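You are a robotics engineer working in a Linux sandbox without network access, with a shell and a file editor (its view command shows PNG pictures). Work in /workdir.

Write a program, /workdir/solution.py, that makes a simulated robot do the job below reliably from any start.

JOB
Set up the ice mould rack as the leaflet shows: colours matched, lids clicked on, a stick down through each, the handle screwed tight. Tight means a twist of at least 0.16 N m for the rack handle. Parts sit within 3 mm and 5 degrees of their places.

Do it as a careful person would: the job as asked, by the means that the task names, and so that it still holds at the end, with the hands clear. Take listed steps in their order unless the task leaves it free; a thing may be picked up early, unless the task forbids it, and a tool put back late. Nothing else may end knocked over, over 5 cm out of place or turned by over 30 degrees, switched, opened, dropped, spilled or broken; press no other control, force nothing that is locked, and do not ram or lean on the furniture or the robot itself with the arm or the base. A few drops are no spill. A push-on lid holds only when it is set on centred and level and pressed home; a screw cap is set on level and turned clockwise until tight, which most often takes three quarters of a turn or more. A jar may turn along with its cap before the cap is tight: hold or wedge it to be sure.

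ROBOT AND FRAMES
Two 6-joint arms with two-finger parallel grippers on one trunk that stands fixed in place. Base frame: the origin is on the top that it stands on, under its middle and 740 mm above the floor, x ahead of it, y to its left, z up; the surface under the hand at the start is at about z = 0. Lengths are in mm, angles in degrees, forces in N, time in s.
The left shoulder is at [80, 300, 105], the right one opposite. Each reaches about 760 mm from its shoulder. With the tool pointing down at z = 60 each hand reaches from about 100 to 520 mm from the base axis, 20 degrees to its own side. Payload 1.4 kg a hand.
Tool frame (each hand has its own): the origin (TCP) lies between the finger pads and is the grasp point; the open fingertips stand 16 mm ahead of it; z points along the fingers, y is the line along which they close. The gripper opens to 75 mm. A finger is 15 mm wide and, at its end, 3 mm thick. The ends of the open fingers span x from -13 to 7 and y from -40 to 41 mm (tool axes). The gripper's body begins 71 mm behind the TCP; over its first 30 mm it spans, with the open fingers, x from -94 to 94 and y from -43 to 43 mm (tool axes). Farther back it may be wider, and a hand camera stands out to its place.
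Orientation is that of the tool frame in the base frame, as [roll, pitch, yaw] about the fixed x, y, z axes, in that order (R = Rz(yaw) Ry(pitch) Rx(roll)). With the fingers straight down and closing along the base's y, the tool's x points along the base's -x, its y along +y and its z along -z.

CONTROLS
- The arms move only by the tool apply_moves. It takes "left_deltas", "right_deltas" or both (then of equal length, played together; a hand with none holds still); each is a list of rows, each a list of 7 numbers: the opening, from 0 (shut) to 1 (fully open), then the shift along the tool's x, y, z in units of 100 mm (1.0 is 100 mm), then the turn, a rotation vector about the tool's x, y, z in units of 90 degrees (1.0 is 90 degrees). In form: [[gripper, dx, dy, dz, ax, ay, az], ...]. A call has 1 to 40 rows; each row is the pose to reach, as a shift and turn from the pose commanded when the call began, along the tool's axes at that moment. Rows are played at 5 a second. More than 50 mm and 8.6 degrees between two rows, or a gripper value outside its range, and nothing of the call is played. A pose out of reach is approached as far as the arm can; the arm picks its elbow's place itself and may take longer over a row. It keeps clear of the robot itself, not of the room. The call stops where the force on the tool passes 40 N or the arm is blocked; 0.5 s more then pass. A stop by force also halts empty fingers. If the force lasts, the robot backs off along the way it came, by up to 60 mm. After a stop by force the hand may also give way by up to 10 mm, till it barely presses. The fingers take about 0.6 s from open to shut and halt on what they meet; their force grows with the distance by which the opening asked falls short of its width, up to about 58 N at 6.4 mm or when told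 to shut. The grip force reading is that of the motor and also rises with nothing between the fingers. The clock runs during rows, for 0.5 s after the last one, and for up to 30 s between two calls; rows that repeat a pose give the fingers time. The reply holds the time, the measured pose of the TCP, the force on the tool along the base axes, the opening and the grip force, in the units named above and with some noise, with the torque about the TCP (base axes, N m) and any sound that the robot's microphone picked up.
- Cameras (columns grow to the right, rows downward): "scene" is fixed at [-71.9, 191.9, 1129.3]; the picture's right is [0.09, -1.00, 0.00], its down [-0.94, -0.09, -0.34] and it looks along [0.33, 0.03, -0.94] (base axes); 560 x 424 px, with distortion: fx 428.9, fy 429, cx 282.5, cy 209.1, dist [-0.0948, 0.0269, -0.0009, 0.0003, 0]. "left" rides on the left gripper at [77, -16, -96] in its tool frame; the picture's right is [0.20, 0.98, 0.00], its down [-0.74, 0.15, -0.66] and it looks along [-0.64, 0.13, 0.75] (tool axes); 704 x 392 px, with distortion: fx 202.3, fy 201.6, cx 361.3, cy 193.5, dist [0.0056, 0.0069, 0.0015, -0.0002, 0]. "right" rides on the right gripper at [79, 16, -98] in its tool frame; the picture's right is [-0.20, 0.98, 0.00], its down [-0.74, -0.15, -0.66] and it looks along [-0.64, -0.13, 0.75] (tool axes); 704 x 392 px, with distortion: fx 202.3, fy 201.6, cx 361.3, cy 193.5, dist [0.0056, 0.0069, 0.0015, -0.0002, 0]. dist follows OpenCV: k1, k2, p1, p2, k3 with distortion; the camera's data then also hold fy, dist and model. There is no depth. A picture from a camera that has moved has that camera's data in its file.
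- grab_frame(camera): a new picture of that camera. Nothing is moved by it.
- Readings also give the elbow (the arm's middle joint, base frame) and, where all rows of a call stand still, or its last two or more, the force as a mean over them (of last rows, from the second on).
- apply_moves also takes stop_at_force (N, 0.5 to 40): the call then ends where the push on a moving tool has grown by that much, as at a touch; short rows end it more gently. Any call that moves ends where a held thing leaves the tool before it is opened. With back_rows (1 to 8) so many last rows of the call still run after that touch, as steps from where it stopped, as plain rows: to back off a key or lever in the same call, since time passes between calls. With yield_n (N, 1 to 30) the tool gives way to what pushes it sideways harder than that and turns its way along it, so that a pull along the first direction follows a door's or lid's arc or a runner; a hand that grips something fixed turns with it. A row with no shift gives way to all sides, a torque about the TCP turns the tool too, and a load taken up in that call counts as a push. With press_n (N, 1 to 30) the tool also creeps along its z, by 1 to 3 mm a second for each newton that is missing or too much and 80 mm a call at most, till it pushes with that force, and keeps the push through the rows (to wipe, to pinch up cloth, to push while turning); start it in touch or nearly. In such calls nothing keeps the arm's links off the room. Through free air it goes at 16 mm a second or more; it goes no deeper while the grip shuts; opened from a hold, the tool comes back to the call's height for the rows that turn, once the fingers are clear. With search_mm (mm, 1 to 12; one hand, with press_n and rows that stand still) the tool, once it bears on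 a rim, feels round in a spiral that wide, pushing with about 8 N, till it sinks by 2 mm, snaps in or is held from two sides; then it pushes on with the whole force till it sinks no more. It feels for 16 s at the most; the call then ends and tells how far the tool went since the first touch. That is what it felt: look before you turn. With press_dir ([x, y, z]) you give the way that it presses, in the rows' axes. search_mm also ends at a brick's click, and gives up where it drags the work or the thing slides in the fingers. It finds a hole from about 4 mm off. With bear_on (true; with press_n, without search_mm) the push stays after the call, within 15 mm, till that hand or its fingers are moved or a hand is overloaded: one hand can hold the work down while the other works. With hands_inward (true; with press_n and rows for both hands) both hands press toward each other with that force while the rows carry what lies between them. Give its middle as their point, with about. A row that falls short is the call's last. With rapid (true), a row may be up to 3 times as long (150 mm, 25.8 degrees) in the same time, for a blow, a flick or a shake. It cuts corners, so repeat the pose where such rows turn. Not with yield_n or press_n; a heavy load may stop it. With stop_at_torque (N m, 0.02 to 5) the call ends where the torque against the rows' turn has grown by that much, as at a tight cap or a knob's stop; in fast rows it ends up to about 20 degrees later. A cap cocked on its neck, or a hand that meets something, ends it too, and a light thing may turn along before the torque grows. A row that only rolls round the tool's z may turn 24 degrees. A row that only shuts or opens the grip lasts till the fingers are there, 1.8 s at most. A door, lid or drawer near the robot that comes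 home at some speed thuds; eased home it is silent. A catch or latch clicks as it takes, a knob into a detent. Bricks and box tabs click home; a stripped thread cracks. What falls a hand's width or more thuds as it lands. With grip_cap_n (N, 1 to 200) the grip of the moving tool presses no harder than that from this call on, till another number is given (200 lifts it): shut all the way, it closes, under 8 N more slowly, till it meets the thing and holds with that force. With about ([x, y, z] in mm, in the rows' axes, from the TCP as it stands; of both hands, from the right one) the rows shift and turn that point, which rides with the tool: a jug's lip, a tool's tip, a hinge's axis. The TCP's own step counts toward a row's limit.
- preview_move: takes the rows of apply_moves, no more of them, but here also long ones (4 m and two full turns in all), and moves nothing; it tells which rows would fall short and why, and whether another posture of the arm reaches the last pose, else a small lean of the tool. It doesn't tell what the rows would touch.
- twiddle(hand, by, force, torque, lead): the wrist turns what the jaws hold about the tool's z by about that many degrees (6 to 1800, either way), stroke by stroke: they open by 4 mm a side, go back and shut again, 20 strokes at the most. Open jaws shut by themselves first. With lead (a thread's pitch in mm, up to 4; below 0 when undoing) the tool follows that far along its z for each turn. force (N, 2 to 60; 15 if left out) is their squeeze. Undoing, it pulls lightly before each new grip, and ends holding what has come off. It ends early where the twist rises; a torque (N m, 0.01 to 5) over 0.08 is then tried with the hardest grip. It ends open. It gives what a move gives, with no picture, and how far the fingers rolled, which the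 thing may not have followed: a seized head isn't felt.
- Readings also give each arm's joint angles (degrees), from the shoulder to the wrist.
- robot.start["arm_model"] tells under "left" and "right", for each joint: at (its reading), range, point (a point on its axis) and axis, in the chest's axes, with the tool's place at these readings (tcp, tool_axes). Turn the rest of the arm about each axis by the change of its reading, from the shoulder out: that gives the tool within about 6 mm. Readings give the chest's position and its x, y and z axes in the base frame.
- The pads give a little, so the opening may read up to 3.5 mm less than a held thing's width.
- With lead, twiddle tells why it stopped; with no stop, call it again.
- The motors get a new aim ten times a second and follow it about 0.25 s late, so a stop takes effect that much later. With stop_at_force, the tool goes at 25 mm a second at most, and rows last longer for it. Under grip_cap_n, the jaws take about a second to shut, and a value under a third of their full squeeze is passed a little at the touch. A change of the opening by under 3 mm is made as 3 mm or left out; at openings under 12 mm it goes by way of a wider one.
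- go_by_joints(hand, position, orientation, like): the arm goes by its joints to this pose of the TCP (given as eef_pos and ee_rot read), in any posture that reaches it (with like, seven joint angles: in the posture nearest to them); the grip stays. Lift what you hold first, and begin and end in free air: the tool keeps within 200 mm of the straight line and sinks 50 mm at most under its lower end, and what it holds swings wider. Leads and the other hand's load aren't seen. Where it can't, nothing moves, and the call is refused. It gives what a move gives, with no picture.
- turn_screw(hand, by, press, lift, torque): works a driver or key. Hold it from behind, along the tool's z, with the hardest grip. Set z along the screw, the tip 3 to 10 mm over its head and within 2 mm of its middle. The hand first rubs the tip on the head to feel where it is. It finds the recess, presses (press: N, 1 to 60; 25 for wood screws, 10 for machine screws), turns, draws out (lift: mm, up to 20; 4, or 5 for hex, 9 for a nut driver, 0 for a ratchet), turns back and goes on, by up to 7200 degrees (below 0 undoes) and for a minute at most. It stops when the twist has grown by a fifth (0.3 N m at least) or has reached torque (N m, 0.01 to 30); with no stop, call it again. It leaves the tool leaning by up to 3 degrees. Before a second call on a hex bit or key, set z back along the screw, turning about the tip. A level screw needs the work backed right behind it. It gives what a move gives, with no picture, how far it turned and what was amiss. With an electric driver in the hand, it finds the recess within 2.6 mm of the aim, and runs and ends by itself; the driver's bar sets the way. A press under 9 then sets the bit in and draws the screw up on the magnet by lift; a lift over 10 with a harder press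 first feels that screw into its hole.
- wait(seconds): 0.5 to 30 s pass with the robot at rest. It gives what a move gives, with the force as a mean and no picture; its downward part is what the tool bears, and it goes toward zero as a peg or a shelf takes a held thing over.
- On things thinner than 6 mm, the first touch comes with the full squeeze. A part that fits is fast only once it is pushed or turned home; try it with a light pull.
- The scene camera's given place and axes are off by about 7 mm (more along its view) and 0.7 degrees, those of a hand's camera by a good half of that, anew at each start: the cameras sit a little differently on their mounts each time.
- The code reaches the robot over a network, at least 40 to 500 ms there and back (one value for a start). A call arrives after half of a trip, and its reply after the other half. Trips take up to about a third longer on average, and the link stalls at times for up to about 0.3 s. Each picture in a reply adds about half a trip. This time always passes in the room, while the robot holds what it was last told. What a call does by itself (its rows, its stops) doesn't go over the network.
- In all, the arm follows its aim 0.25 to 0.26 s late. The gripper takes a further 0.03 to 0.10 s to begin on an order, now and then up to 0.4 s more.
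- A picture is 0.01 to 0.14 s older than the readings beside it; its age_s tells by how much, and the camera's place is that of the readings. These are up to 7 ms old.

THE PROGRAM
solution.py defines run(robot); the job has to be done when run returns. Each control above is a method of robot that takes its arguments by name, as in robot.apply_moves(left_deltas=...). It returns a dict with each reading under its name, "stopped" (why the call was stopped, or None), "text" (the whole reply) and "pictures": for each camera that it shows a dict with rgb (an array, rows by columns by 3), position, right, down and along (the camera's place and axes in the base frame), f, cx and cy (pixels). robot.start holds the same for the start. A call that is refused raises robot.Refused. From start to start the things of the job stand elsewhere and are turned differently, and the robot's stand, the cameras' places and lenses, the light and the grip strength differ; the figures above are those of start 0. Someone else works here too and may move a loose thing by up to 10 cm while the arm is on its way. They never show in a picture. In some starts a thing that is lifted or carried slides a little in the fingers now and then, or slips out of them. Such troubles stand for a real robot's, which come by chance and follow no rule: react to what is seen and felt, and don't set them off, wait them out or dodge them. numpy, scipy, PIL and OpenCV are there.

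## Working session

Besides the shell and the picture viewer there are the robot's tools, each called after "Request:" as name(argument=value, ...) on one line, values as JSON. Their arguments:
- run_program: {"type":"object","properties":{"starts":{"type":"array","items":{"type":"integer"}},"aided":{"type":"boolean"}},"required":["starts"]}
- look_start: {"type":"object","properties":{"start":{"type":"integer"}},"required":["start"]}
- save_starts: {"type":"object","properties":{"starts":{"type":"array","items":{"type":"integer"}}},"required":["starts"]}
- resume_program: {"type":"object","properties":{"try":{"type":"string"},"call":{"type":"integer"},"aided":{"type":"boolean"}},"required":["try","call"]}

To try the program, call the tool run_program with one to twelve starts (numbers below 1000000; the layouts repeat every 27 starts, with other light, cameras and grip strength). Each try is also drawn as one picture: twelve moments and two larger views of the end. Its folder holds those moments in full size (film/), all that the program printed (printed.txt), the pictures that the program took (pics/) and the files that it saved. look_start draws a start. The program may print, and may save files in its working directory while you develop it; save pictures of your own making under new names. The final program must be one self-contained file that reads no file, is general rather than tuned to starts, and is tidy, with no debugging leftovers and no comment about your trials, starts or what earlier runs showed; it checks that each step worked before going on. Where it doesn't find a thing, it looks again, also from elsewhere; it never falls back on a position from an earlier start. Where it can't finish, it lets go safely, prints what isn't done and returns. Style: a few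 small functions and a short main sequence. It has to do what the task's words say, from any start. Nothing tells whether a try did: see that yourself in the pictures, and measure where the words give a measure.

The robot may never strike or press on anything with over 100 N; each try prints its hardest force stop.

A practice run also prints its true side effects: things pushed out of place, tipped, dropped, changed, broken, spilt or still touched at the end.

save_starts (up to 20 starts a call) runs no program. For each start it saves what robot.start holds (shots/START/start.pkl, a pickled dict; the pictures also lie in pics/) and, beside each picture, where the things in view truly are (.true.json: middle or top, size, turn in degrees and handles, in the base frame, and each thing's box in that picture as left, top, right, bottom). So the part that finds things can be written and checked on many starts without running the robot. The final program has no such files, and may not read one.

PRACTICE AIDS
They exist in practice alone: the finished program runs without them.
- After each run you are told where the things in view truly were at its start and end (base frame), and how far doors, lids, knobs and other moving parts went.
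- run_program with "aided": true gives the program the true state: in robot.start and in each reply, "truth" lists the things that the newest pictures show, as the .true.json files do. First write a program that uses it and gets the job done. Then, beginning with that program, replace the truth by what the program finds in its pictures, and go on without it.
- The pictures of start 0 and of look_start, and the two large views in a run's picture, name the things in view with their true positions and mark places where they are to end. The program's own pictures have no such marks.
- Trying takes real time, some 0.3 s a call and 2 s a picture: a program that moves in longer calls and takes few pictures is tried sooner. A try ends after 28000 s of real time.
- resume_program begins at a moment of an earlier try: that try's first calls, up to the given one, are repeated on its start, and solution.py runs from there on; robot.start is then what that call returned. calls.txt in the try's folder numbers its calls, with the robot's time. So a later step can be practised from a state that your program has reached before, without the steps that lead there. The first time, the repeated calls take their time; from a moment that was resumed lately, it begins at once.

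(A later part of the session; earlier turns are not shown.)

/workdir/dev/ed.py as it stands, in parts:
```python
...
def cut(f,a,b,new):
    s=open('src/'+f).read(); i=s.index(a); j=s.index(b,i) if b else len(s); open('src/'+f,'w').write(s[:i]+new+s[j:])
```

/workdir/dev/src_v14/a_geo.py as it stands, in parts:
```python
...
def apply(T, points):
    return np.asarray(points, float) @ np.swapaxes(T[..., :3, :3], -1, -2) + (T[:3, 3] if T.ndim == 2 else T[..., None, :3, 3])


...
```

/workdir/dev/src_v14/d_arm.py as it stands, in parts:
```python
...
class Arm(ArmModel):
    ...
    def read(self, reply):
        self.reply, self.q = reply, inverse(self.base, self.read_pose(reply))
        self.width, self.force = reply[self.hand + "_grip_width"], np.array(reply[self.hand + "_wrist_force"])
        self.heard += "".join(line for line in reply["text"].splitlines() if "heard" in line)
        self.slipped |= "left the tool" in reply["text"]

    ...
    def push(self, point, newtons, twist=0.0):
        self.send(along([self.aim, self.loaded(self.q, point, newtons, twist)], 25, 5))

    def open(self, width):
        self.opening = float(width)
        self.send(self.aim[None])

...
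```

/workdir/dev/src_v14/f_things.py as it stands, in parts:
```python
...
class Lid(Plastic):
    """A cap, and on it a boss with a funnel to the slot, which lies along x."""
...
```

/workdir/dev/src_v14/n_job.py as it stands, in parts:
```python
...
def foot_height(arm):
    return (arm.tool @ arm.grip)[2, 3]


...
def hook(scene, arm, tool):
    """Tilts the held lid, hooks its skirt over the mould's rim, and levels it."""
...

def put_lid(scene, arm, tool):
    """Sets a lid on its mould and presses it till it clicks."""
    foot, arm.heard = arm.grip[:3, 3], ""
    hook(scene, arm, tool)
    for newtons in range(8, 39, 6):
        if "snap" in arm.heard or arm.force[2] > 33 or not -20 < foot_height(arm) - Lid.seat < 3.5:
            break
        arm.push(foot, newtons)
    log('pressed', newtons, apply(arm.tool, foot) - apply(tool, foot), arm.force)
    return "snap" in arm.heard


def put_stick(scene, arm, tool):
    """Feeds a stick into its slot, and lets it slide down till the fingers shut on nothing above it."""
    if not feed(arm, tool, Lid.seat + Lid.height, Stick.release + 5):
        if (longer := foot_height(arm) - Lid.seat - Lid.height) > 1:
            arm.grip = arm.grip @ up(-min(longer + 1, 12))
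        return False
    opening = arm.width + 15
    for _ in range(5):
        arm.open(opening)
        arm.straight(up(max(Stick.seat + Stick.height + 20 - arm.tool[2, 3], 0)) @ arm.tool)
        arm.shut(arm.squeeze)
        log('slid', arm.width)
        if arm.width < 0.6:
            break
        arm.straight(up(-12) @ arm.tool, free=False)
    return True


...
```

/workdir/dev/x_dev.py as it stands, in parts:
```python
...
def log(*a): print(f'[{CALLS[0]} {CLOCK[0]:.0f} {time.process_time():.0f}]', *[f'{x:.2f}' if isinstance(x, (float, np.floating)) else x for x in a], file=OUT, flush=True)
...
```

```bash
cd /workdir/dev; sed -n 228,262p src/n_job.py; cat src/d_arm.py
```

```text
        raise Trouble("the rack has been moved")


def hover(scene, arm, tool):
    """Brings the held part over the place of its release; a stick or the handle so that the camera has its foot against something plain."""
    over = up(arm.held.rises[1]) @ tool
    if isinstance(arm.held, Handle):
        return scene.go(arm, shift(BESIDE * arm.side * scene.rack.place[:3, 1]) @ over)
    if isinstance(arm.held, Stick):
        foot, eye = apply(over, [arm.grip[:3, 3], arm.mount()[:3, 3]])
        back = (foot - eye) * (1, 1, 0) * (foot[2] - Lid.seat - Lid.rim[1]) / (foot - eye)[2]
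        for side in np.array([-17, 17]) * arm.side * (-1) ** arm.held.misses:
            with suppress(NoWay):
                return scene.go(arm, shift(back + side * unit(over[:3, 1] * (1, 1, 0))) @ over)
    scene.go(arm, over)


def aim_at(scene, arm, hole, tool):
    """Brings the held part over a hole, looks at both, and gives the tool's pose for the part's release there."""
    part, grip = arm.held, arm.grip
    turned = scene.rack.place[:3, :3].T @ (tool @ grip)[:3, :3]
    hover(scene, arm, tool)
    view = arm.look()
    old = scene.rack.place  # dbg
    score = scene.examine(scene.rack, [view], [3, 3, 0.01, 0.01, 0.01, 0.7], (4, 3, 2))
    log('rack near', gap(old, scene.rack.place), score)
    if score < 0.3:
        raise Trouble("the rack is not where it was")
    feel_grip(scene, arm, view, 0.4 if isinstance(part, Handle) else 1)
    if np.linalg.norm(gap(grip, arm.grip)[3:]) > 8:
        raise Trouble(f"the {part} has turned in the fingers")
    spot = scene.rack.seat_for(hole, part.release)[:3, 3]
    if isinstance(part, Stick):
        lid = scene.seated(Lid)[hole]
        if scene.examine(lid, [view], [1.5, 1.5, 0.3, 1, 1, 0.01], (4, 3, 2)) > 0.4:


# ---------------------------------------------------------------- moving

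class Trouble(Exception):
    """A step has not worked."""


class NoWay(Trouble):
    """The arm cannot get to a pose."""


def steps(start, end, mm, degrees):
    """Joint angles from start (left out) to end, so close together that the tool moves by this much at most."""
    tools = forward(0, np.linspace(start, end, 9))
    shifts = np.linalg.norm(np.diff(tools[:, :3, 3], axis=0), axis=1)
    turns = np.degrees(np.linalg.norm(np.diff(tools[:, :3, :3], axis=0), axis=(1, 2))) / 2 ** 0.5
    return np.linspace(start, end, 2 + int(8 * max(shifts.max() / mm, turns.max() / degrees)))[1:]


def along(points, mm, degrees):
    return np.vstack([steps(start, end, mm, degrees) for start, end in zip(points, points[1:])])


class Arm(ArmModel):
    """One arm with its hand. Poses are true ones; joint angles are those that are read."""

    PLAY = np.array([0.2, 0.48, 0.4, 0.28, 0.28, 0.25])  # how far friction keeps each joint behind its aim
    STIFFNESS = np.radians([80, 80, 80, 10, 10, 10]) * 1000  # N mm for each degree that a joint is off its aim

    def __init__(self, robot, hand):
        self.robot, self.hand, self.side = robot, hand, 1 if hand == "left" else -1
        start = self.read_pose(robot.start)
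        super().__init__((60, 300 * self.side, 105), start, inv(start) @ camera_pose(robot.start["pictures"][hand]))
        self.heard, self.slipped = "", False
        self.read(robot.start)
        self.rest = self.joints_for(self.over(50 if hand == "left" else -25, 290, 230, 23))
        self.aim, self.trust, self.opening = self.q.copy(), np.ones(6), 75.0
        self.wood, self.casts = np.ones(1), []  # how warm the table has looked to its camera, and how the greys have
        self.held = self.grip = None  # the part in the fingers, and its pose in the tool's axes
        self.squeeze = 10

    def read_pose(self, reply):
        roll, pitch, yaw = reply[self.hand + "_ee_rot"]
        return pose(spin(Z, yaw) @ spin(Y, pitch) @ spin(X, roll), reply[self.hand + "_eef_pos"])

    def read(self, reply):
        self.reply, self.q = reply, inverse(self.base, self.read_pose(reply))
        self.width, self.force = reply[self.hand + "_grip_width"], np.array(reply[self.hand + "_wrist_force"])
        self.heard += "".join(line for line in reply["text"].splitlines() if "heard" in line)
        self.slipped |= "left the tool" in reply["text"]

    @property
    def tool(self):
        return self.tool_at(self.q)

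    @property
    def carried(self):
        return None if self.held is None else moved_balls(self.grip, self.held.balls)

    def look(self):
        if self.held:
            self.held.place = self.tool @ self.grip
        return View(self.robot.grab_frame(camera=self.hand)["pictures"][self.hand], self)

    def rows(self, aims):
        rows = [[self.opening / 75, *gap(forward(0, self.aim), T) / np.repeat([100, 90], 3)] for T in forward(0, aims)]
        return {self.hand + "_deltas": np.array(rows).tolist()}

    def barred(self, path):
        """Where a way leads close by the robot's body: how many of its postures the robot would take before it stops short, if it would."""
        if self.own_room(path, self.opening, self.carried).min() < 45:
            with suppress(self.robot.Refused):
                if short := re.search(r"row (\d+): the arm would meet", self.robot.preview_move(**self.rows(path[:40]))["text"]):
                    return int(short[1]) - 1
        return None

    def send(self, aims, **options):
        """Plays rows that take the joints' aims through these angles."""
        for some in np.split(aims, range(40, len(aims), 40)):
            try:
                self.read(self.robot.apply_moves(**self.rows(some), **options))
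            except self.robot.Refused as refusal:
                raise NoWay(refusal) from None
            self.aim = some[-1].copy()
            if self.reply["stopped"] or "short by" in self.reply["text"]:
                self.aim, self.trust = self.q.copy(), np.zeros(6)
                raise Trouble(self.reply["stopped"]) if self.reply["stopped"] else NoWay("the arm fell short")

    def follow(self, path, free=True):
        """Takes the joints through these angles, with their aims leading by the play."""
        lead, aims = np.clip(self.aim - self.q, -self.PLAY, self.PLAY), [self.aim]
        for last, q in zip([self.q, *path], path):
            lead = np.clip(lead + 8 * (q - last), -self.PLAY, self.PLAY)
            aims.append(q + lead)
        before = self.q
        self.send(along(aims, 40, 7.5))
        if free:
            settled = (abs(self.q - before) > 2) & (abs(lead) == self.PLAY)
            self.aim -= settled * (1 - 0.8 * self.trust) * (self.aim - self.q - lead)
            self.trust[settled] = 1

    def straight(self, T, free=True, mm=12):
        """Takes the tool along a straight line to T."""
        step = gap(self.tool, T)
        count = 1 + int(max(np.linalg.norm(step[:3]) / mm, np.linalg.norm(step[3:]) / 6))
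        path = self.joints_for(np.array([nudged(self.tool, step * part) for part in np.linspace(0, 1, count + 1)[1:]]))
        if slack(path).min() < -1:
            raise NoWay("the way is out of reach")
        self.follow(path, free)

    def settle(self, T, point=(0, 0, 0), within=1.0):
        """Corrects the joints till this point of the tool is where T has it."""
        goal = self.joints_for(T)
        for attempt in range(6):
            if np.linalg.norm(apply(self.tool, point) - apply(T, point)) < within * (1 + attempt / 8) and abs(goal - self.q).max() < 0.6:
                break
            beyond = np.where(abs(goal - self.q) > 0.1, goal + 0.8 * self.PLAY * np.sign(goal - self.q), self.q)
            self.send(along([self.aim, beyond, beyond, goal], 40, 7.5))
            self.aim += np.clip(0.5 * (self.q - goal), -0.2, 0.2)

    def haul(self, T, newtons=30):
        """Takes the tool to T against a resistance, by leading the aims with what the joints lag, up to this force."""
        for _ in range(25):
            way = (T - self.tool)[:3, 3]
            if np.linalg.norm(way) < 3 or np.linalg.norm(self.force) > newtons:
                break
            goal = self.joints_for(shift(min(8 / np.linalg.norm(way) - 1, 0) * way) @ T)
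            self.send(along([self.aim, self.aim + 0.8 * (goal - self.q)], 12, 3))
            log('   hauled', gap(self.tool, T), self.force)

    def loaded(self, q, point, newtons, twist=0.0):
        """The aims with which this point of the tool bears down so hard at q, and twists clockwise with so many N m."""
        tools = self.tool_at(q + 0.01 * np.eye(7, 6))
        lifts = apply(tools, [point])[:, 0, 2]
        turns = np.radians([rotvec(T[:3, :3] @ tools[6, :3, :3].T)[2] for T in tools[:6]])
        return q - (newtons * (lifts[:6] - lifts[6]) + 1000 * twist * turns) / np.radians(0.01) / self.STIFFNESS

    def push(self, point, newtons, twist=0.0):
        self.send(along([self.aim, self.loaded(self.q, point, newtons, twist)], 25, 5))

    def open(self, width):
        self.opening = float(width)
        self.send(self.aim[None])

    def shut(self, newtons):
        self.opening, self.squeeze = 0.0, newtons
        for _ in range(2):
            with suppress(Trouble):
                return self.send(np.tile(self.aim, (3, 1)), grip_cap_n=newtons)

    def balls(self, q, opening, carried=None):
        """The hand, the forearm and what is carried, as rows of balls for each set of joint angles."""
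        joints, tool = self.links_at(q)
        finger = FINGER + (0, opening / 2, 0, 0)
        hand = [CAMERA * (1, -self.side, 1, 1), BODY, finger, finger * (1, -1, 1, 1)] + ([] if carried is None else [carried])
        links = np.stack([joints[n] + (joints[n + 1] - joints[n]) * part for n, part in ((2, 0.5), (2, 0), (1, 0.75), (1, 0.5), (1, 0.25), (1, 0))], -2)
        return np.concatenate([moved_balls(tool, np.vstack(hand)), np.insert(links, 3, 45, -1)], -2)

    def own_room(self, q, opening, carried=None):
        """How far the hand and what it carries keep from where the robot stops it short of the mast, the arm's own base and its upper arm."""
        joints, tool = chain(self.base * Z, q)
        finger = GUARD[:3] + (0, opening / 2, 0, 0)
        hand = [finger, finger * (1, -1, 1, 1), GUARD[3:] * (1, self.side, 1, 1)] + ([] if carried is None else [carried + (0, 0, 0, 22)])
        balls = moved_balls(tool, np.vstack(hand))
        centres, (shoulder, elbow) = balls[..., :3], joints[:2, ..., None, :]
        part = np.clip(((centres - shoulder) * (elbow - shoulder)).sum(-1, keepdims=True) / UPPER ** 2, 0, 1)
        upper = np.linalg.norm(centres - shoulder - part * (elbow - shoulder), axis=-1) - 30 + 33 * part[..., 0]
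        foot, post, mast = (np.linalg.norm(centres - np.clip(centres, middle - corner, middle + corner), axis=-1)
                            for middle, corner in np.array([(0 * Z, (21, 86, 54)), (0 * Z, 51 * Z), (self.base * (-1, -1, 0), 30 * Z)]))
        return (np.min([upper, foot, post - 25, mast - 50], 0) - balls[..., 3]).min(-1)

    def room(self, q, obstacles, opening, carried=None):
        return np.minimum(obstacles.clearance(self.balls(q, opening, carried)), self.own_room(q, opening, carried) - 5)

    def solids(self):
        """The arm at rest, as the other one has to mind it."""
        joints, tool = self.links_at(self.rest)
        links = [link_solid(start, end, 48) for start, end in zip(joints, joints[1:])]
        base = [(shift(*self.base[:2], 0), solid) for solid in ((0, 0, 52, 52, 0, 70), (0, 0, 46, 46, 70, 150))]
        return links + base + [(tool, (85, 35, 25, 25, -200, -55)), (tool, (30, 40, 25, 5, -55, 18))]

    def over(self, azimuth, radius, z, tilt=0.0, roll=0.0, side=0.0):
        """A tool pose, told from the arm's own base."""
        return pose(leaning(azimuth, tilt, roll, side), (*self.base[:2], z) + spin(Z, azimuth) @ (radius * X))

    def waypoints(self, ends):
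        """Postures that lift the hand from both ends of a way, and high ones between them."""
        lifted = [shift(T[:3, 3] + rise * Z - back * T[:3, 2]) @ pose(spin(spin(Z, q[0]) @ Y, -lean) @ T[:3, :3]) for q, T in zip(ends, self.tool_at(ends))
                  for rise, back in ((25, 0), (0, 35), (55, 0), (20, 60), (90, 0), (130, 0)) for lean in (0, 12, 24)]
        high = [np.r_[q[0], self.joints_for(self.over(0, radius, 235, tilt))[1:5], q[5]]
                for q in np.linspace(*ends, 4) for radius, tilt in ((210, 18), (290, 24), (420, 42))]
        return np.vstack([self.joints_for(np.array(lifted)), high])

    def route(self, goal, obstacles, wary):
        """Joint angles to pass on a way to the goal, or None. Where wary, the way keeps well clear of the obstacles; else more ways are tried."""
        carried, opening = self.carried, max(self.width, self.opening)
        ends = np.array([self.q, goal])
        rooms, places = self.room(ends, obstacles, opening, carried), forward(0, ends)[:, :3, 3]

        def clear(q):
            away = np.linalg.norm(forward(0, q)[:, None, :3, 3] - places, axis=-1)
            needed = (np.minimum(rooms, 6) - 1.5 + (0.08 if wary else 0.04) * away).min(1)
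            return self.room(q, obstacles, opening, carried) >= np.minimum(needed, 14 if wary else 8)
        nodes = self.waypoints(ends)
        if not wary:
            nodes = np.r_[nodes, nodes + DICE.normal(0, 8, nodes.shape), nodes + DICE.normal(0, 20, nodes.shape)]
        nodes = np.r_[ends, nodes[(slack(nodes) > 1.5) & clear(nodes)]]
        lengths = np.linalg.norm((nodes[:, None] - nodes) * (1, 1, 1, 0.7, 0.7, 0.4), axis=-1) + 3
        proven, refusals = np.zeros(lengths.shape, bool), 0
        for _ in range(700):
            ahead, path = dijkstra(lengths, indices=1, return_predecessors=True)[1], [0]
            while path[-1] > 1 or len(path) == 1:
                path.append(ahead[path[-1]])
            if path[-1] != 1 or refusals > 15:
                return None
            for a, b in zip(path, path[1:]):
                q = steps(nodes[a], nodes[b], 14, 6)
                proven[a, b] = proven[a, b] or all(clear(q[n::3]).all() for n in range(min(3, len(q))))
                if not proven[a, b]:
                    break
            else:
                legs = [np.r_[steps(nodes[a], nodes[b], 30, 6.5), nodes[[b]]] for a, b in zip(path, path[1:])]
                if (taken := self.barred(np.vstack(legs))) is None:
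                    return list(np.vstack(legs))
                leg, refusals = (np.cumsum([len(leg) for leg in legs]) <= taken).sum(), refusals + 1
                a, b = path[leg:leg + 2]
                log('barred', taken, leg, len(legs))
            lengths[a, b] = lengths[b, a] = np.inf
        return None

    def travel(self, T, obstacles):
        """Takes the tool to T through free air."""
        goal = self.joints_for(T)
        path = slack(goal) > 0 and (self.route(goal, obstacles, True) or self.route(goal, obstacles, False))
        if not path:
            raise NoWay("there is no clear way")
        self.follow(path)
        if abs(self.q - goal).max() > 1.5:
            self.send(np.tile(self.aim, (3, 1)))
        if abs(gap(self.tool, T) / np.repeat([20, 5], 3)).max() > 1:
            raise NoWay("the arm did not get there")
```

```bash
cd /workdir/dev; cat src/f_things.py
```

```text
# ---------------------------------------------------------------- the things of the job

KNOB = 105.0  # how far the middle of the handle's knob is from its foot


class Thing:
    """Something whose shape is known. Its own origin is the middle of its foot, and z runs up through it."""

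    centre, fewest = 0.0, 20  # the height of its middle; the fewest points of its edges that show it well
    oriented, home_grasps = False, None  # whether orient has been at work; the grasps that it goes home in, if they differ
    slip = [3, 0.7, 2, 1, 3, 1]  # how far it may be from where it is thought to be in the fingers, along and about the tool's axes
    patience = np.inf  # how often it may miss its place before it is set down for a new grip
    tilts = [0]  # how it may lean as it is put in, if the arm cannot hold it upright there
    pieces = ()  # the corners of its convex pieces
    riders = ()  # the parts that help to show it, each with its pose in this thing's axes

    def __init__(self, place, colour=None):
        self.place, self.colour = place, colour
        self.hole = None  # where in the rack it has been put
        self.others = None  # the obstacles that may hide it
        self.score, self.checked = 1.0, False  # how sure it is, and whether it has been seen from near by
        self.failures, self.looks = [], 0  # the tool poses that have not got it home; how often it has been looked for
        self.misses = 0  # how often it has not gone in since it was taken

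    def __str__(self):
        return COLOURS[self.colour] + type(self).__name__.lower()

    @classmethod
    def lying(cls, colour, middle, yaw=0.0, tilt=0.0):
        """One that has its middle here and leans by tilt toward yaw."""
        return cls(pose(spin(Z, yaw) @ spin(Y, tilt), middle) @ shift(0, 0, -cls.centre), colour)

    @property
    def middle(self):
        return apply(self.place, self.centre * Z)

    @property
    def tilt(self):
        return tilt_of(self.place)

    def solids(self):
        return [(self.place, solid) for solid in self.bulk]

    def hidden(self, view, points):
        return np.zeros(len(points), bool) if self.others is None else self.others.hide(points, view.eye)

    def marks(self, view, place, reach):
        """Marks on its edges if it had this pose, and how many points of these are in view."""
        marks, step = (np.concatenate(column) for column in zip(*self.edges(view, place, reach)))
        step[self.hidden(view, apply(place, marks[:, :3]))] = np.nan
        marks, count = marks[step > 9], np.isfinite(step).sum()
        for part, seat in self.riders:
            more, seen = part.marks(view, place @ seat, reach)
            marks, count = np.r_[marks, np.c_[apply(seat, more[:, :3]), more[:, 3:]]], count + seen
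        return marks, count

    def refit(self, views, spread=None, reaches=(8, 5, 3, 2), pivot=None, floor=-2):
        """Moves its edges onto those in the pictures, not under the floor. The spread is for a shift and a turn in the pivot's axes."""
        pivot = shift(self.middle) if pivot is None else pivot
        x, relative = np.zeros(6), inv(pivot) @ self.place
        for reach in reaches:
            marks = [(view, found) for view in views if len(found := self.marks(view, self.place, reach)[0]) >= 4]
            if marks:
                x = solve(lambda x: np.concatenate([misses(view, found, nudged(pivot, x) @ relative) for view, found in marks]),
                          self.freedom() if spread is None else spread, reach / 2, x, 2)
                self.place = nudged(pivot, x) @ relative
        sunk = min([0] + [apply(self.place, corners)[:, 2].min() - floor for corners in self.pieces])
        if sunk < 0 and views:
            ray = self.middle - views[0].eye
            self.place = shift(-sunk * ray / min(ray[2], -30)) @ self.place

    def agreement(self, view):
        """The share of its visible edges that the picture has, when it may be shifted a little."""
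        marks, count = self.marks(view, self.place, 3)
        off = misses(view, marks, self.place) - grid(*[np.arange(-2, 2.1, 0.5)] * 2).reshape(-1, 2) @ marks[:, 5:].T
        return ramp(abs(off) - 0.3 * view.scale(self.middle), 1.3, 0.5).sum(1).max() / max(count, self.fewest)

    def likeness(self, views):
        """How well the pictures that show its place agree that it is there, from 0 to 1; None if none does."""
        scores = [ramp(colouring, 0, 0.7) * self.agreement(view) for view in views if (colouring := self.colouring(view)) is not None]
        return np.mean(sorted(scores)[len(scores) // 3:]) if scores else None

    def colouring(self, view):
        """How well its colours fit those in the picture; None if too little of it is in view."""
        return 1.0

    def orient(self, view):
        """Makes out what only a picture from near by shows."""

    def goes_home(self, grip, width):
        """Whether it can be put in its place with this grip."""
        return True

    def search(self, view, places):
        self.place = max(places, key=lambda place: self.support(view, place))

    def support(self, view, place):
        """How much more of its silhouette would lie on steps in the picture than not, in pixels."""
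        _, uv, normal = self.silhouette(view, place, 90)
        lengths = np.linalg.norm(uv - np.roll(uv, 1, 0), axis=1)
        uv = uv + grid((-1.5, 0, 1.5), [0])
        steps = np.linalg.norm(view.colours(uv + 1.2 * normal) - view.colours(uv - 1.2 * normal), axis=-1)
        return np.nansum((ramp(steps, 6, 22) - 0.5) * np.minimum(lengths, np.roll(lengths, -1)), 1).max()

    def silhouette(self, view, place, count):
        """The outlines of its convex pieces, without what lies within another piece."""
        pieces = [outline(view, place, corners, count // (2 if n else 1)) for n, corners in enumerate(self.pieces)]
        points, uv, normal = (np.vstack(column) for column in zip(*pieces))
        keep = np.ones(len(uv), bool)
        for _, rim, out in pieces:
            if len(rim) and len(pieces) > 1:
                keep &= (uv @ out.T - (rim * out).sum(1)).max(1) > -0.5
        return points[keep], uv[keep], normal[keep]

    def tinted(self, view):
        return lambda rgb: np.dstack([rgb, 120 * view.tint(rgb, self.colour)])


class Plastic(Thing):
    """A mould or a lid."""

    def holes(self):
        return np.flatnonzero(Rack.hole_colours == self.colour)

    def edges(self, view, place, reach):
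        """Steps along its rim, and along its silhouette except where the rim or the rack's colour would mislead."""
        radius, height, sign = self.rim
        eye = unit(apply(inv(place), view.eye) - height * Z)
        all_round = sign < 0 and reach <= 3 and eye[2] > 0.25
        points, uv, normal = self.silhouette(view, place, 64)
        marks, step = edge_marks(view, points, uv, normal, reach, self.tinted(view) if reach > 2 else None)
        if self.hole is not None:
            step[view.tint(view.colours(uv + normal * (reach + 1)), self.colour) > 0.4] = np.nan
        yield marks, np.where(all_round & (points[:, 2] > height - 8), np.nan, step)
        points, uv, normal = outline(view, place, circle(radius, height, 64), 48)
        keep = all_round | (eye[2] > 0.25) & (points @ unit(eye * (1, 1, 0)) > 0.3 * radius)
        marks, step = edge_marks(view, points[keep], uv[keep], normal[keep], reach, brightness, sign)
        yield marks, 1.7 * step

    def colouring(self, view):
        """How much more its inside has its colour than its surroundings do."""
        points, uv, normal = outline(view, self.place, self.pieces[0][::2], 24)
        seen = ~self.hidden(view, apply(self.place, points))
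        if seen.sum() < 8:
            return None
        inward = (uv[seen].mean(0) - uv[seen]) * np.array([0.2, 0.55])[:, None, None]
        *inside, around = view.tint(view.colours(uv[seen] + np.r_[inward, [normal[seen] * (1.5 + 2 * view.scale(self.middle))]]), self.colour)
        if np.isfinite(inside).sum() < 16:
            return None
        return np.nanmean(inside) - (self.hole is None) * np.nansum(around) / max(np.isfinite(around).sum(), 1)


class Mould(Plastic):
    centre, focus, height, rim = 37.0, 37.0, 70.0, (22.8, 70, -1)
    seat, release, rises = 6.0, 8.0, (25, 54)
    slip, patience = [3, 0.7, 2, 1.5, 3, 1.5], 1
    pieces = [np.r_[circle(17.5, -1, 64), circle(24, 70, 64)]]
    bulk = [(0, 0, 17.5, 24.5, 0, 70)]
    balls = beads((0, 0, 14, 22), (0, 0, 58, 28), count=2)
    grasps = ([Grasp(pinch(62, 6, lean), ANY_WAY, 48, 66, 10, abs(lean) / 15) for lean in range(-60, 61, 12)]
              + [Grasp(pinch(50, 10, side * lean), ANY_WAY, 45, 66, 10, lean / 15) for lean in (72, 85, 100, 115, 130) for side in (-1, 1)]
              + [Grasp(pinch(30, 14, side * lean), ANY_WAY, 41, 54, 10, 9) for lean in (75, 90, 105) for side in (-1, 1)])

    def rests(self, spot, azimuth):
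        """How it can be left on a spot of the table: standing, or lying with its mouth sideways or toward the arm."""
        return [shift(spot)] + [self.lying(None, spot + 21 * Z, azimuth + yaw, 84.5).place for yaw in (95, 180, -95)]

    def freedom(self):
        return [20, 20, 4, 0.3, 0.3, 0.01] if self.tilt < 10 else [20, 20, 4, 6, 6, 12]

    def edges(self, view, place, reach):
        """Seen straight into its mouth, its floor is all that shows how it leans."""
        yield from super().edges(view, place, reach)
        eye = apply(inv(place), view.eye)
        if self.hole is None and np.hypot(*eye[:2]) < 0.25 * eye[2] and eye[2] < 230:
            points, uv, normal = outline(view, place, circle(16, 2, 64), 32)
            marks, step = edge_marks(view, points, uv, normal, reach, lambda rgb: 150 * chroma(rgb) / (rgb.max(-1) + 15), -1)
            clear = np.hypot(*(points + (eye - points) * self.height / eye[2])[:, :2].T) < 20
            yield marks, np.where(clear & (step > 9), step, np.nan)


class Lid(Plastic):
    """A cap, and on it a boss with a funnel to the slot, which lies along x."""

    centre, focus, height, rim = 10.0, 10.0, 25.0, (27.3, 11, 1)
    seat, release, rises, patience = 68.5, 68.5, (25, 26), 3
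    pieces = [drum(27.3, 0, 11), box((-10, -5.8, 11), (10, 5.8, height))]
    bulk = [(0, 0, 27.3, 27.3, 0, 11), (10, 5.8, 0, 0, 11, height)]
    balls = np.c_[circle(22, 6, 12), np.full(12, 8)]
    by_boss = [Grasp(pinch(11 + abs(lean) / 10, 16, lean, turn), EITHER_WAY, width, width + 20, 20, abs(lean) / 10 + turn / 60)
               for lean in range(-40, 31, 10) for turn, width in ((0, 11.5), (90, 20))]
    by_skirt = [Grasp(pinch(3.5 + abs(lean) / 8, 16, lean), ANY_WAY, 54.5, 72, 10, 3 + abs(lean) / 10) for lean in (-40, -25, -10, 10, 25)]
    grasps = by_boss + by_skirt
    home_grasps = by_boss + [NO_GRASP] * len(by_skirt)

    def goes_home(self, grip, width):
        return width < 30

    def rests(self, spot, azimuth):
        return [level_pose(*spot[:2], yaw, spot[2]) for yaw in (0, 45, 90, 135)]

    def freedom(self):
        return [20, 20, 4, 4, 4, 4 if self.oriented else 0.01]

    def edges(self, view, place, reach):
        yield from super().edges(view, place, reach)
        if self.oriented and reach <= 3:
            for corners in (self.pieces[1], self.pieces[1][1::2]):
                yield edge_marks(view, *outline(view, place, corners, 20), 2)

    def orient(self, view):
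        """Turns it so that the boss's top is brighter than the funnel and the surroundings."""
        def frame(half_length, half_width, z):
            return np.r_[grid(np.linspace(-half_length, half_length, 7), (-half_width, half_width), [z]).reshape(-1, 3),
                         grid((-half_length, half_length), (-half_width / 3, half_width / 3), [z]).reshape(-1, 3)]
        zones = np.r_[frame(5, 0.7, self.height - 2), frame(8.7, 4.6, self.height), frame(11.7, 7.4, self.height)]
        weights = np.repeat([-1, 1.6, -0.6], len(zones) // 3)
        places = self.place @ pose(spin(Z, np.arange(0, 180, 4))[:, None], grid(*[np.linspace(-2, 2, 7)] * 2, [0]).reshape(-1, 3))
        scores = np.nan_to_num(np.log(brightness(view.at(apply(places, zones))) + 10) @ weights)
        self.place, self.oriented = places[scores.max(1).argmax(), 24], True
        self.refit([view], None, (2, 2))


class Stick(Thing):
    """Its width lies along x, and its ends are round."""

    centre, focus, height, fewest = 57.0, 82.0, 114.0, 8
    seat, release, rises = 9.0, 68.0, (34, 38)
    slip, tilts = [1.5, 0.5, 1, 0.7, 2, 0.3], range(-15, 16, 5)
    spine = np.outer(np.arange(5, 111, 3), Z)
    foot = (5 * (Z - spin(Y, np.arange(-90, 91, 10)) @ Z)[:, None] + (Y, -Y)).reshape(-1, 3)
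    pieces = [np.r_[foot, height * Z - foot]]
    bulk = [(5, 1, 0, 0, 0, height)]
    balls = beads((0, 0, 4, 6), (0, 0, 110, 6), count=10)
    by_faces = [Grasp(pinch(height, 8, lean), EITHER_WAY, 2, 24, 20, abs(lean) / 15 + max(lean, 0) / 4 + abs(height - 58) / 20)
                for lean in range(-50, 51, 10) for height in (48, 58, 72, 90)]
    by_edges = [Grasp(pinch(height, 8, lean, 90), EITHER_WAY, 10, 22, 20, 2 + abs(lean) / 15 + abs(height - 58) / 20)
                for lean in range(-60, 0, 10) for height in (48, 58, 72, 90)]
    grasps = by_faces + by_edges

    def holes(self):
        return range(6)

    def rests(self, spot, azimuth):
        """It does not stand by itself."""
        return []

    def freedom(self):
        return [1.5, 1.5, 0.1, 1, 1.5, 0.01]

    def likeness(self, views):
        return max((ramp(colouring, 0, 0.7) for view in views if (colouring := self.colouring(view)) is not None), default=None)

    def strip(self, view, place):
        """Its middle line in a picture: the pixels, the normals, and half its width there."""
        _, uv, normal = line(view, place, self.spine, Z)
        half = sum(abs(((view.project(apply(place, self.spine + side)) - uv) * normal).sum(1, keepdims=True)) for side in (5 * X, Y))
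        return uv, normal, np.maximum(half, 1.2)

    def colouring(self, view):
        """How much of it is pale, and unlike what lies to both sides."""
        uv, normal, half = (column[~self.hidden(view, apply(self.place, self.spine))] for column in self.strip(view, self.place))
        middle, *flanks = (view.colours(uv + side * (half + 2) * normal) for side in (0, -1, 1))
        r, g, b = middle.T
        pale = ramp(r - b, 0, 12) * ramp(r - g, -30, -15) * ramp(b / (r + 1), 0.25, 0.38)
        scores = pale * ramp(np.linalg.norm(middle - flanks, axis=-1).min(0), 10, 30)
        return np.nanmean(scores) if np.isfinite(scores).sum() > 4 else None

    def overhang(self, view, place, farthest):
        """The picture's direction toward its foot, and how many pixels farther than that its strip runs; NaN if the strip has no clear end."""
        uv, normal, half = self.strip(view, place)
        down, beyond = unit(uv[0] - uv[3]), np.arange(-45, farthest, 0.5)
        foot = ((view.project(apply(place, self.foot)) - uv[0]) @ down).max()
        strip = view.colours(uv[0] + np.outer(beyond + foot, down) + np.outer((0, -1, 1), (half[0] + 2.2) * normal[0])[:, None])
        seen = np.isfinite(strip).all((0, 2))
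        if self.hole is not None or not seen[beyond < -8].any():
            return down, np.nan
        beyond, strip = beyond[seen], strip[:, seen]
        total = stands_out(strip, half[0, 0]).cumsum() - 0.004 * beyond ** 2
        end = beyond[total.argmax()] + 0.25
        return down, end if total.max() > total[abs(beyond - end) > 3].max(initial=-9) + 1 else np.nan

    def edges(self, view, place, reach):
        """The strip along its middle line, and its foot where that strip ends."""
        uv, normal, half = self.strip(view, place)
        yield edge_marks(view, self.spine, uv, normal, reach, half=half)
        down, end = self.overhang(view, place, 20 if self.misses else 8)
        if np.isfinite(end):
            points, uv, normal = outline(view, place, self.foot, 120)
            tip = normal @ down > 0.75
            yield np.c_[points, uv + end * down, normal][tip], np.full(tip.sum(), 99.0)

    def slide(self, view):
        """How far the picture shows it to have slid down in the fingers; 0 if not clearly."""
        down, end = self.overhang(view, self.place, 50)
        slides = np.arange(0, 30, 0.5)
        runs = (view.project(apply(self.place, np.outer(-slides, Z))) - view.project(self.place[:3, 3])) @ down
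        return slides[np.nan_to_num(abs(runs - end), nan=999).argmin()] if end > 7 else 0

    def search(self, view, places):
        """Its edges tell wide turns already."""


class Handle(Thing):
    """A steel socket, a rod and a black knob, which counts as its middle."""

    centre, focus, height = KNOB, 80.0, 116.0
    seat, release, rises, squeeze, tight = 50.0, 53.0, (30, 23), 30, False
    slip = [3, 0.7, 3, 1, 2, 1]
    pieces = [drum(15, 95, 116), drum(8, 0, 16), drum(5, 16, 95)]
    bulk = [(0, 0, 8, 5, 0, 95), (0, 0, 16, 16, 95, 116)]
    balls = np.r_[beads((0, 0, 6, 9), (0, 0, 88, 7), count=7), [(0, 0, KNOB, 19)]]
    grasps = ([Grasp(pinch(KNOB, 8, lean), ANY_WAY, 31, 50, 30, abs(abs(lean) - 66) / 15) for lean in (-60, -70, -85, -100, 60, 72, 85, 100)]
              + [Grasp(pinch(height, 8 + abs(lean - 85) / 15, side * lean), ANY_WAY, 10, 24, 30, 9 + abs(lean - 85) / 30 + (65 - height) / 20)
                 for height in (65, 40) for lean in (70, 85, 100, 115, 130) for side in (-1, 1)])
    home_grasps = [Grasp(pinch(KNOB, 4, -22), ANY_WAY, 31, 50, 30)] * 2 + [NO_GRASP] * (len(grasps) - 2)

    def holes(self):
        return [6]

    def goes_home(self, grip, width):
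        """It has to be held from above, with its socket in the camera's view."""
        return -38 < lean_of(grip) < -6

    def rests(self, spot, azimuth):
        return [self.lying(None, spot + 16 * Z + spin(Z, yaw) @ (50 * X), yaw, 85).place for yaw in azimuth + np.array([-90, -45, 0, 45, 90])]

    def freedom(self):
        return [20, 20, 0.3, 0.5, 0.5, 12] if self.oriented else [20, 20, 4, 3, 3, 12]

    def orient(self, view):
        """Lays it on the table or on a board, whichever the picture shows round its knob."""
        knob = view.project(self.middle)
        around = view.at(view.on_level(knob, 20) * (1, 1, 0) + circle(30, BOARD / 2))
        pale = np.nansum(view.tint(around, PALE)) / (np.nansum(view.woodiness(around)) + 1)
        self.place = self.lying(None, view.on_level(knob, 16 + BOARD * ramp(pale, 0.3, 0.7)), heading(self.place[:3, 2]), 85).place
        self.oriented = True
        self.refit([view], None, (5, 3, 2))

    def silhouette(self, view, place, count):
        """With the far rim of the socket's shoulder, which shows against any background, while the socket's side mirrors that."""
        rim = outline(view, place, circle(8, 16), count // 2)
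        far = rim[2] @ unit(np.subtract(*view.project(apply(place, [0 * Z, 16 * Z])))) > 0.2
        return [np.r_[outer, inner[far]] for outer, inner in zip(super().silhouette(view, place, count), rim)]

    def support(self, view, place):
        """More where the socket's side is darker than its shoulder and than what lies beyond it."""
        facing = spin(Z, np.array([-30, 0, 30])) @ unit(apply(inv(place), view.eye) * (1, 1, 0))
        shoulder, side, beyond = (brightness(view.at(apply(place, radius * facing + z * Z))).mean() for radius, z in ((6.3, 16), (8, 8), (8, -6)))
        return super().support(view, place) + 30 * np.nan_to_num(ramp(np.minimum(shoulder, beyond) / (side + 1), 0.95, 1.15))

    def edges(self, view, place, reach):
        points, uv, normal = self.silhouette(view, place, 60)
        rod = (points[:, 2] > 17) & (points[:, 2] < 94)
        for some, feature in ((~rod, None), (rod, self.tinted(view))):
            yield edge_marks(view, points[some], uv[some], normal[some], reach, feature)

    @staticmethod
    def rod_scores(view, places):
        """For each of these poses, how much of the rod is colder in colour than the wood to both sides of it; NaN if it is out of view."""
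        axis = apply(places, np.outer(np.arange(36, 88, 5), Z))
        aside = 11 * unit(np.cross(axis - view.eye, places[..., None, :3, 2]))
        rod, flanks = view.at(axis), np.minimum(warmth(view.at(axis - aside)), warmth(view.at(axis + aside)))
        scores = ramp(greyness(rod), 0, 0.5) * ramp(flanks - np.maximum(warmth(rod), 0), 0.1, 0.35)
        seen = np.isfinite(scores).sum(-1)
        return np.where(seen > 5, np.nansum(scores, -1) / np.maximum(seen, 1), np.nan)

    def colouring(self, view):
        score = (self.rod_scores(view, self.place) if self.middle[2] < 45 else 1) * greyness(view.at(self.middle + circle(7, n=6))).mean()
        return score if np.isfinite(score) and not self.hidden(view, self.middle[None]).any() else None


class Holder(Thing):
    """The block in which the sticks stand in a row along x, on a board."""

    centre, fewest, shown_by = 30.0, 40, Stick
    slots = np.arange(-2.5, 3) * 36
    bulk = [(110, 14, 0, 0, -BOARD, centre)]

    def freedom(self):
        return [10, 10, 0.01, 0.01, 0.01, 2]

    def edges(self, view, place, reach):
        """Steps round its top, and round its dark empty slots."""
        yield edge_marks(view, *outline(view, place, box((-108, -14, 0), (108, 14, self.centre))[1::2], 40), reach)
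        for slot in self.slots:
            if all(abs(seat[0, 3] - slot) > 9 for _, seat in self.riders):
                yield edge_marks(view, *outline(view, place, box((slot - 6, -1.7, 0), (slot + 6, 1.7, self.centre))[1::2], 10), reach, brightness, -1)


class Rack(Thing):
    """Its y runs from the green holes to the purple ones."""

    centre, fewest, stud_top, shown_by = 48.0, 60, 62.0, Lid
    holes = np.array([[x, y, 48.0] for y in (76, 0, -76) for x in (46, -46)])
    hole_colours = np.repeat([PURPLE, ORANGE, GREEN], 2)
    bulk = [(83, 118, 0, 0, 0, centre), (0, 0, 8, 5, centre, stud_top)]
    by_stud = Grasp(pinch(53, 16, 0), ANY_WAY, 8, 24, 30)

    def seat_for(self, hole, z):
        """The pose of a part in this hole, or on the stud, with its foot so high."""
        return self.place @ level_pose(*np.r_[self.holes, [Z]][hole, :2], 90, z)

    def holding(self, kind, hole):
        """A part of this kind as it will sit in this hole."""
        part = kind(self.seat_for(hole, kind.seat))
        part.hole = hole
        return part

    def freedom(self):
        return [8, 8, 0.01, 0.01, 0.01, 2]

    def edges(self, view, place, reach):
        """Steps in colourfulness at both edges of the rings round its holes."""
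        for hole, colour in zip(self.holes, self.hole_colours):
            for radius, side in ((30.7, 1), (23.2, -1)):
                points, uv, normal = outline(view, place, hole + circle(radius, n=96))
                marks, step = edge_marks(view, points, uv, normal * side, reach, chroma, 1)
                yield marks, step * (hue(view.colours(marks[:, 3:5] - 1.5 * marks[:, 5:]), colour) > 0.5)
```

```bash
cd /workdir; grep -h -A1 "hooked" runs/04[0-3]_*/out.txt | grep -v "^--" | cut -c1-120 | head -30; cd dev; cat > /tmp/h.py <<'E'
import glob,re,numpy as np
rows=[]
for f in sorted(glob.glob('/workdir/runs/04[0-3]_*/out.txt')):
    L=open(f).read().splitlines()
    for i,l in enumerate(L):
        if 'hooked' in l:
            v=[float(x) for x in re.findall(r'-?\d+\.?\d*',l.split('hooked')[1].split(']')[0])]
            nxt=' '.join(L[i+1:i+5])
            miss='did not go in' in nxt
            rows.append((v[2]+0.5*np.hypot(v[0],v[1]),v,miss,f.split('/')[-2]))
rows.sort(key=lambda r:-r[0])
print(len(rows))
for r in rows[:30]: print(round(r[0],2),r[1:])
E
python3 /tmp/h.py
```

```text
[297 567 52] hooked [-0.4  0.4  2.6] [ 2.1 -0.1  4.8] [ 2.  9. 21. 29. 29. 21.  9.  2.]
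[300 570 52]    >> apply_moves None heard: snap
[324 614 53] hooked [0.3 0.4 1.7] [1.1 0.6 3. ] [ 3.  3.  7. 11. 16. 16. 12.  6.]
[327 618 53]    >> apply_moves None heard: snap
[354 668 54] hooked [ 1.1 -0.1  1.9] [2.1 1.4 4.2] [ 2.  5. 13. 23. 29. 26. 16.  7.]
[357 672 54]    >> apply_moves None heard: snap
[390 737 56] hooked [ 1.7 -0.2  2.4] [ 0.7 -0.8  5. ] [12. 15. 19. 28. 30. 25. 18. 13.]
[393 740 56]    >> apply_moves None heard: snap
[439 836 66] hooked [-0.8  1.2  2.2] [-1.5  0.3  7.5] [ 4.  7. 12. 18. 19. 16. 10.  6.]
[442 840 66]    >> apply_moves None heard: snap
[472 894 67] hooked [ 0.3 -0.4  1.3] [1.8 1.3 4.6] [ 1.  1.  8. 15. 26. 26. 17.  7.]
[475 898 67]    >> apply_moves None heard: snap
[254 417 41] hooked [0.8 0.4 0.7] [ 1.7 -0.9  6.4] [ 4. 10. 21. 31. 33. 26. 14.  6.]
[258 421 41]    >> apply_moves None heard: snap
[286 461 42] hooked [0.5 0.4 2.2] [ 0.8 -2.3  5.6] [ 3. 13. 26. 33. 32. 21.  9.  1.]
[290 465 42]    >> apply_moves None heard: snap
[317 508 44] hooked [-0.5  0.9  1.2] [-0.9 -1.2  5.2] [ 5. 10. 17. 23. 23. 17. 10.  6.]
[319 509 44]    >> apply_moves None heard: snap
[341 541 45] hooked [ 0.1 -0.2  1.8] [1.1 0.  4. ] [ 3.  3.  7. 14. 19. 17. 12.  6.]
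[345 545 45]    >> apply_moves None heard: snap
[373 590 46] hooked [-0.7  0.4  0.7] [-0.7 -0.3  3.7] [-2. -1.  6. 16. 25. 23. 14.  4.]
[376 593 46]    >> apply_moves None heard: snap
[407 652 48] hooked [ 1.7 -0.7  1.7] [0.4 0.9 3.8] [30. 33. 31. 30. 33. 28. 24. 25.]
[409 654 48]    >> apply_moves None heard: snap
[262 391 39] hooked [ 1.2 -1.1 -2. ] [ 2.3 -0.3  0.2] [11. 16. 26. 33. 33. 32. 22. 13.]
[265 393 39]    >> apply_moves None heard: snap
[288 425 40] hooked [-0.7  0.7  1.7] [ 0.6 -0.7  5.9] [ 0.  9. 21. 30. 29. 19.  8.  0.]
[292 428 40]    >> apply_moves None heard: snap
[318 463 42] hooked [-1.6  0.3  1.8] [-0.6  1.2  7.3] [ 9. 12. 18. 24. 25. 20. 14.  9.]
[321 466 42]    >> apply_moves None heard: snap
228
9.06 ([1.5, 3.4, 7.2], True, '041_start163')
8.93 ([1.1, 2.2, 7.7], True, '041_start163')
8.72 ([-0.9, 2.7, 7.3], True, '041_start163')
8.37 ([-1.2, 2.9, 6.8], True, '042_start170')
7.32 ([2.2, 2.9, 5.5], True, '042_start170')
7.03 ([1.1, -2.2, 5.8], True, '043_start180')
6.64 ([4.5, 1.3, 4.3], False, '042_start176')
5.2 ([0.9, 3.7, 3.3], False, '042_start171')
4.47 ([1.1, 1.6, 3.5], True, '043_start182')
4.29 ([-0.4, 1.1, 3.7], True, '043_start182')
4.21 ([1.6, -0.3, 3.4], False, '043_start182')
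4.16 ([0.2, 1.1, 3.6], True, '043_start182')
4.05 ([-0.1, 0.7, 3.7], True, '043_start182')
4.05 ([-0.7, 0.1, 3.7], True, '043_start182')
3.96 ([1.9, 0.2, 3.0], False, '042_start172')
3.94 ([-1.0, 0.8, 3.3], False, '043_start190')
3.92 ([1.2, -1.9, 2.8], False, '043_start180')
3.8 ([1.0, 1.5, 2.9], False, '042_start171')
3.75 ([0.5, 1.2, 3.1], False, '043_start186')
3.66 ([-0.2, 0.9, 3.2], False, '041_start163')
3.54 ([1.9, -1.9, 2.2], False, '042_start174')
3.54 ([-0.4, 1.0, 3.0], False, '043_start189')
3.54 ([0.9, 0.9, 2.9], False, '041_start162')
3.5 ([2.0, 0.2, 2.5], False, '042_start168')
3.44 ([-0.2, -0.2, 3.3], False, '043_start182')
3.41 ([-0.6, -1.5, 2.6], False, '042_start171')
3.36 ([0.9, 0.2, 2.9], False, '043_start190')
3.35 ([1.5, 0.8, 2.5], False, '042_start175')
3.34 ([-1.6, -0.5, 2.5], False, '043_start183')
3.3 ([0.2, 2.0, 2.3], False, '042_start170')
```

```bash
cd /workdir/dev; cat > /tmp/e.py <<'E'
from ed import *
cut('n_job.py','def put_lid(','def put_stick(','''def put_lid(scene, arm, tool):
    """Sets a lid on its mould and, unless it sits cocked there, presses it till it clicks."""
    foot, arm.heard = arm.grip[:3, 3], ""
    hook(scene, arm, tool)
    off = apply(arm.tool, foot) - apply(tool, foot)
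    for newtons in range(8, 39, 6) if off[2] + 0.5 * np.hypot(*off[:2]) < 5.5 else ():
        if "snap" in arm.heard or arm.force[2] > 33 or foot_height(arm) < Lid.seat - 20:
            break
        arm.push(foot, newtons)
    log('pressed', apply(arm.tool, foot) - apply(tool, foot), arm.force)
    return "snap" in arm.heard


''')
E
PYTHONPATH=. python3 /tmp/e.py; grep -n "def put_lid" -A16 src/n_job.py; ls /workdir/runs/043_start182; grep -n "hooked\|pressed" /workdir/runs/043_start190/out.txt; head -3 /workdir/runs/043_start190/moves.txt
```

```text
316:def put_lid(scene, arm, tool):
317-    """Sets a lid on its mould and, unless it sits cocked there, presses it till it clicks."""
318-    foot, arm.heard = arm.grip[:3, 3], ""
319-    hook(scene, arm, tool)
320-    off = apply(arm.tool, foot) - apply(tool, foot)
321-    for newtons in range(8, 39, 6) if off[2] + 0.5 * np.hypot(*off[:2]) < 5.5 else ():
322-        if "snap" in arm.heard or arm.force[2] > 33 or foot_height(arm) < Lid.seat - 20:
323-            break
324-        arm.push(foot, newtons)
325-    log('pressed', apply(arm.tool, foot) - apply(tool, foot), arm.force)
326-    return "snap" in arm.heard
327-
328-
329-def put_stick(scene, arm, tool):
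330-    """Feeds a stick into its slot, and lets it slide down till the fingers shut on nothing above it."""
331-    if not feed(arm, tool, Lid.seat + Lid.height, Stick.release + 5):
332-        if (longer := foot_height(arm) - Lid.seat - Lid.height) > 1:
calls.txt
cp109.pkl
cp118.pkl
cp142.pkl
cp144.pkl
cp169.pkl
cp171.pkl
cp195.pkl
cp197.pkl
cp221.pkl
cp223.pkl
cp249.pkl
cp251.pkl
cp274.pkl
cp285.pkl
cp297.pkl
cp305.pkl
cp307.pkl
cp324.pkl
cp336.pkl
cp355.pkl
cp357.pkl
cp385.pkl
cp389.pkl
cp418.pkl
cp420.pkl
cp447.pkl
cp449.pkl
cp480.pkl
cp482.pkl
cp516.pkl
cp518.pkl
cp545.pkl
cp547.pkl
cp576.pkl
cp578.pkl
cp608.pkl
cp610.pkl
cp644.pkl
cp646.pkl
cp680.pkl
cp682.pkl
cp715.pkl
cp718.pkl
cp735.pkl
cp737.pkl
cp82.pkl
cp85.pkl
cp945.pkl
film
film.png
moves.txt
out.txt
pics
printed.txt
solution.py
views.pkl
124:[274 434 60] hooked [0.9 0.2 2.9] [1.4 0.  4.6] [ 5.  8. 16. 22. 23. 17. 10.  5.]
126:[278 437 60] pressed 32 [-0.6 -0.1 -1.6] [-0.5 -0.4 23.4]
139:[306 478 62] hooked [ 0.2 -0.9  2. ] [-1.7 -0.9  4.9] [ 3.  6. 11. 18. 21. 17. 11.  5.]
141:[309 480 62] pressed 26 [-0.8 -0.3 -0.4] [-0.9  1.4 16.8]
159:[347 552 65] hooked [-1.   0.8  3.3] [0.  0.  7.6] [ 9. 15. 24. 31. 29. 21. 13.  8.]
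161:[351 556 65] pressed 32 [-2.9  1.8 -2.7] [ 0.3 -1.1 22.5]
174:[380 597 66] hooked [ 2.9 -1.  -0.6] [ 1.5 -2.5  1.5] [14. 24. 33. 33. 33. 33. 20. 13.]
176:[383 600 66] pressed 26 [ 2.6  0.4 -4.7] [ 0.  -1.2 18.8]
190:[410 637 67] hooked [ 1.3 -0.2  1.5] [0.1 0.8 3.7] [-0.  4. 13. 24. 29. 25. 14.  4.]
192:[414 641 68] pressed 32 [-1.6  1.7 -3.5] [-0.7  0.1 23.8]
213:[461 727 77] hooked [1.  0.3 1.5] [ 1.7 -0.4  4.9] [ 0.  6. 18. 28. 30. 23. 11.  2.]
215:[463 728 77] pressed 20 [-0.7  0.2 -0.7] [-1.   0.5 11.9]
1 l 4 [385.7 296.2 159.1] q [ 0.6 10.7  0.  84.2 72.9 90.   0.1] F [ 4.4 -0.6  1. ] w 75.0
2 r 4 [ 386.7 -296.2  165. ] q [ 0.7 10.9  0.  82.6 74.1 90.1  0.1] F [ 1.9 -0.4  1.9] w 75.0
3 l 3 [385.5 296.7 158.5] q [ 0.7 10.4  0.  84.7 72.5 90.2 -0.2] F [ 1.5 -0.4  0.1] w 1.0
```

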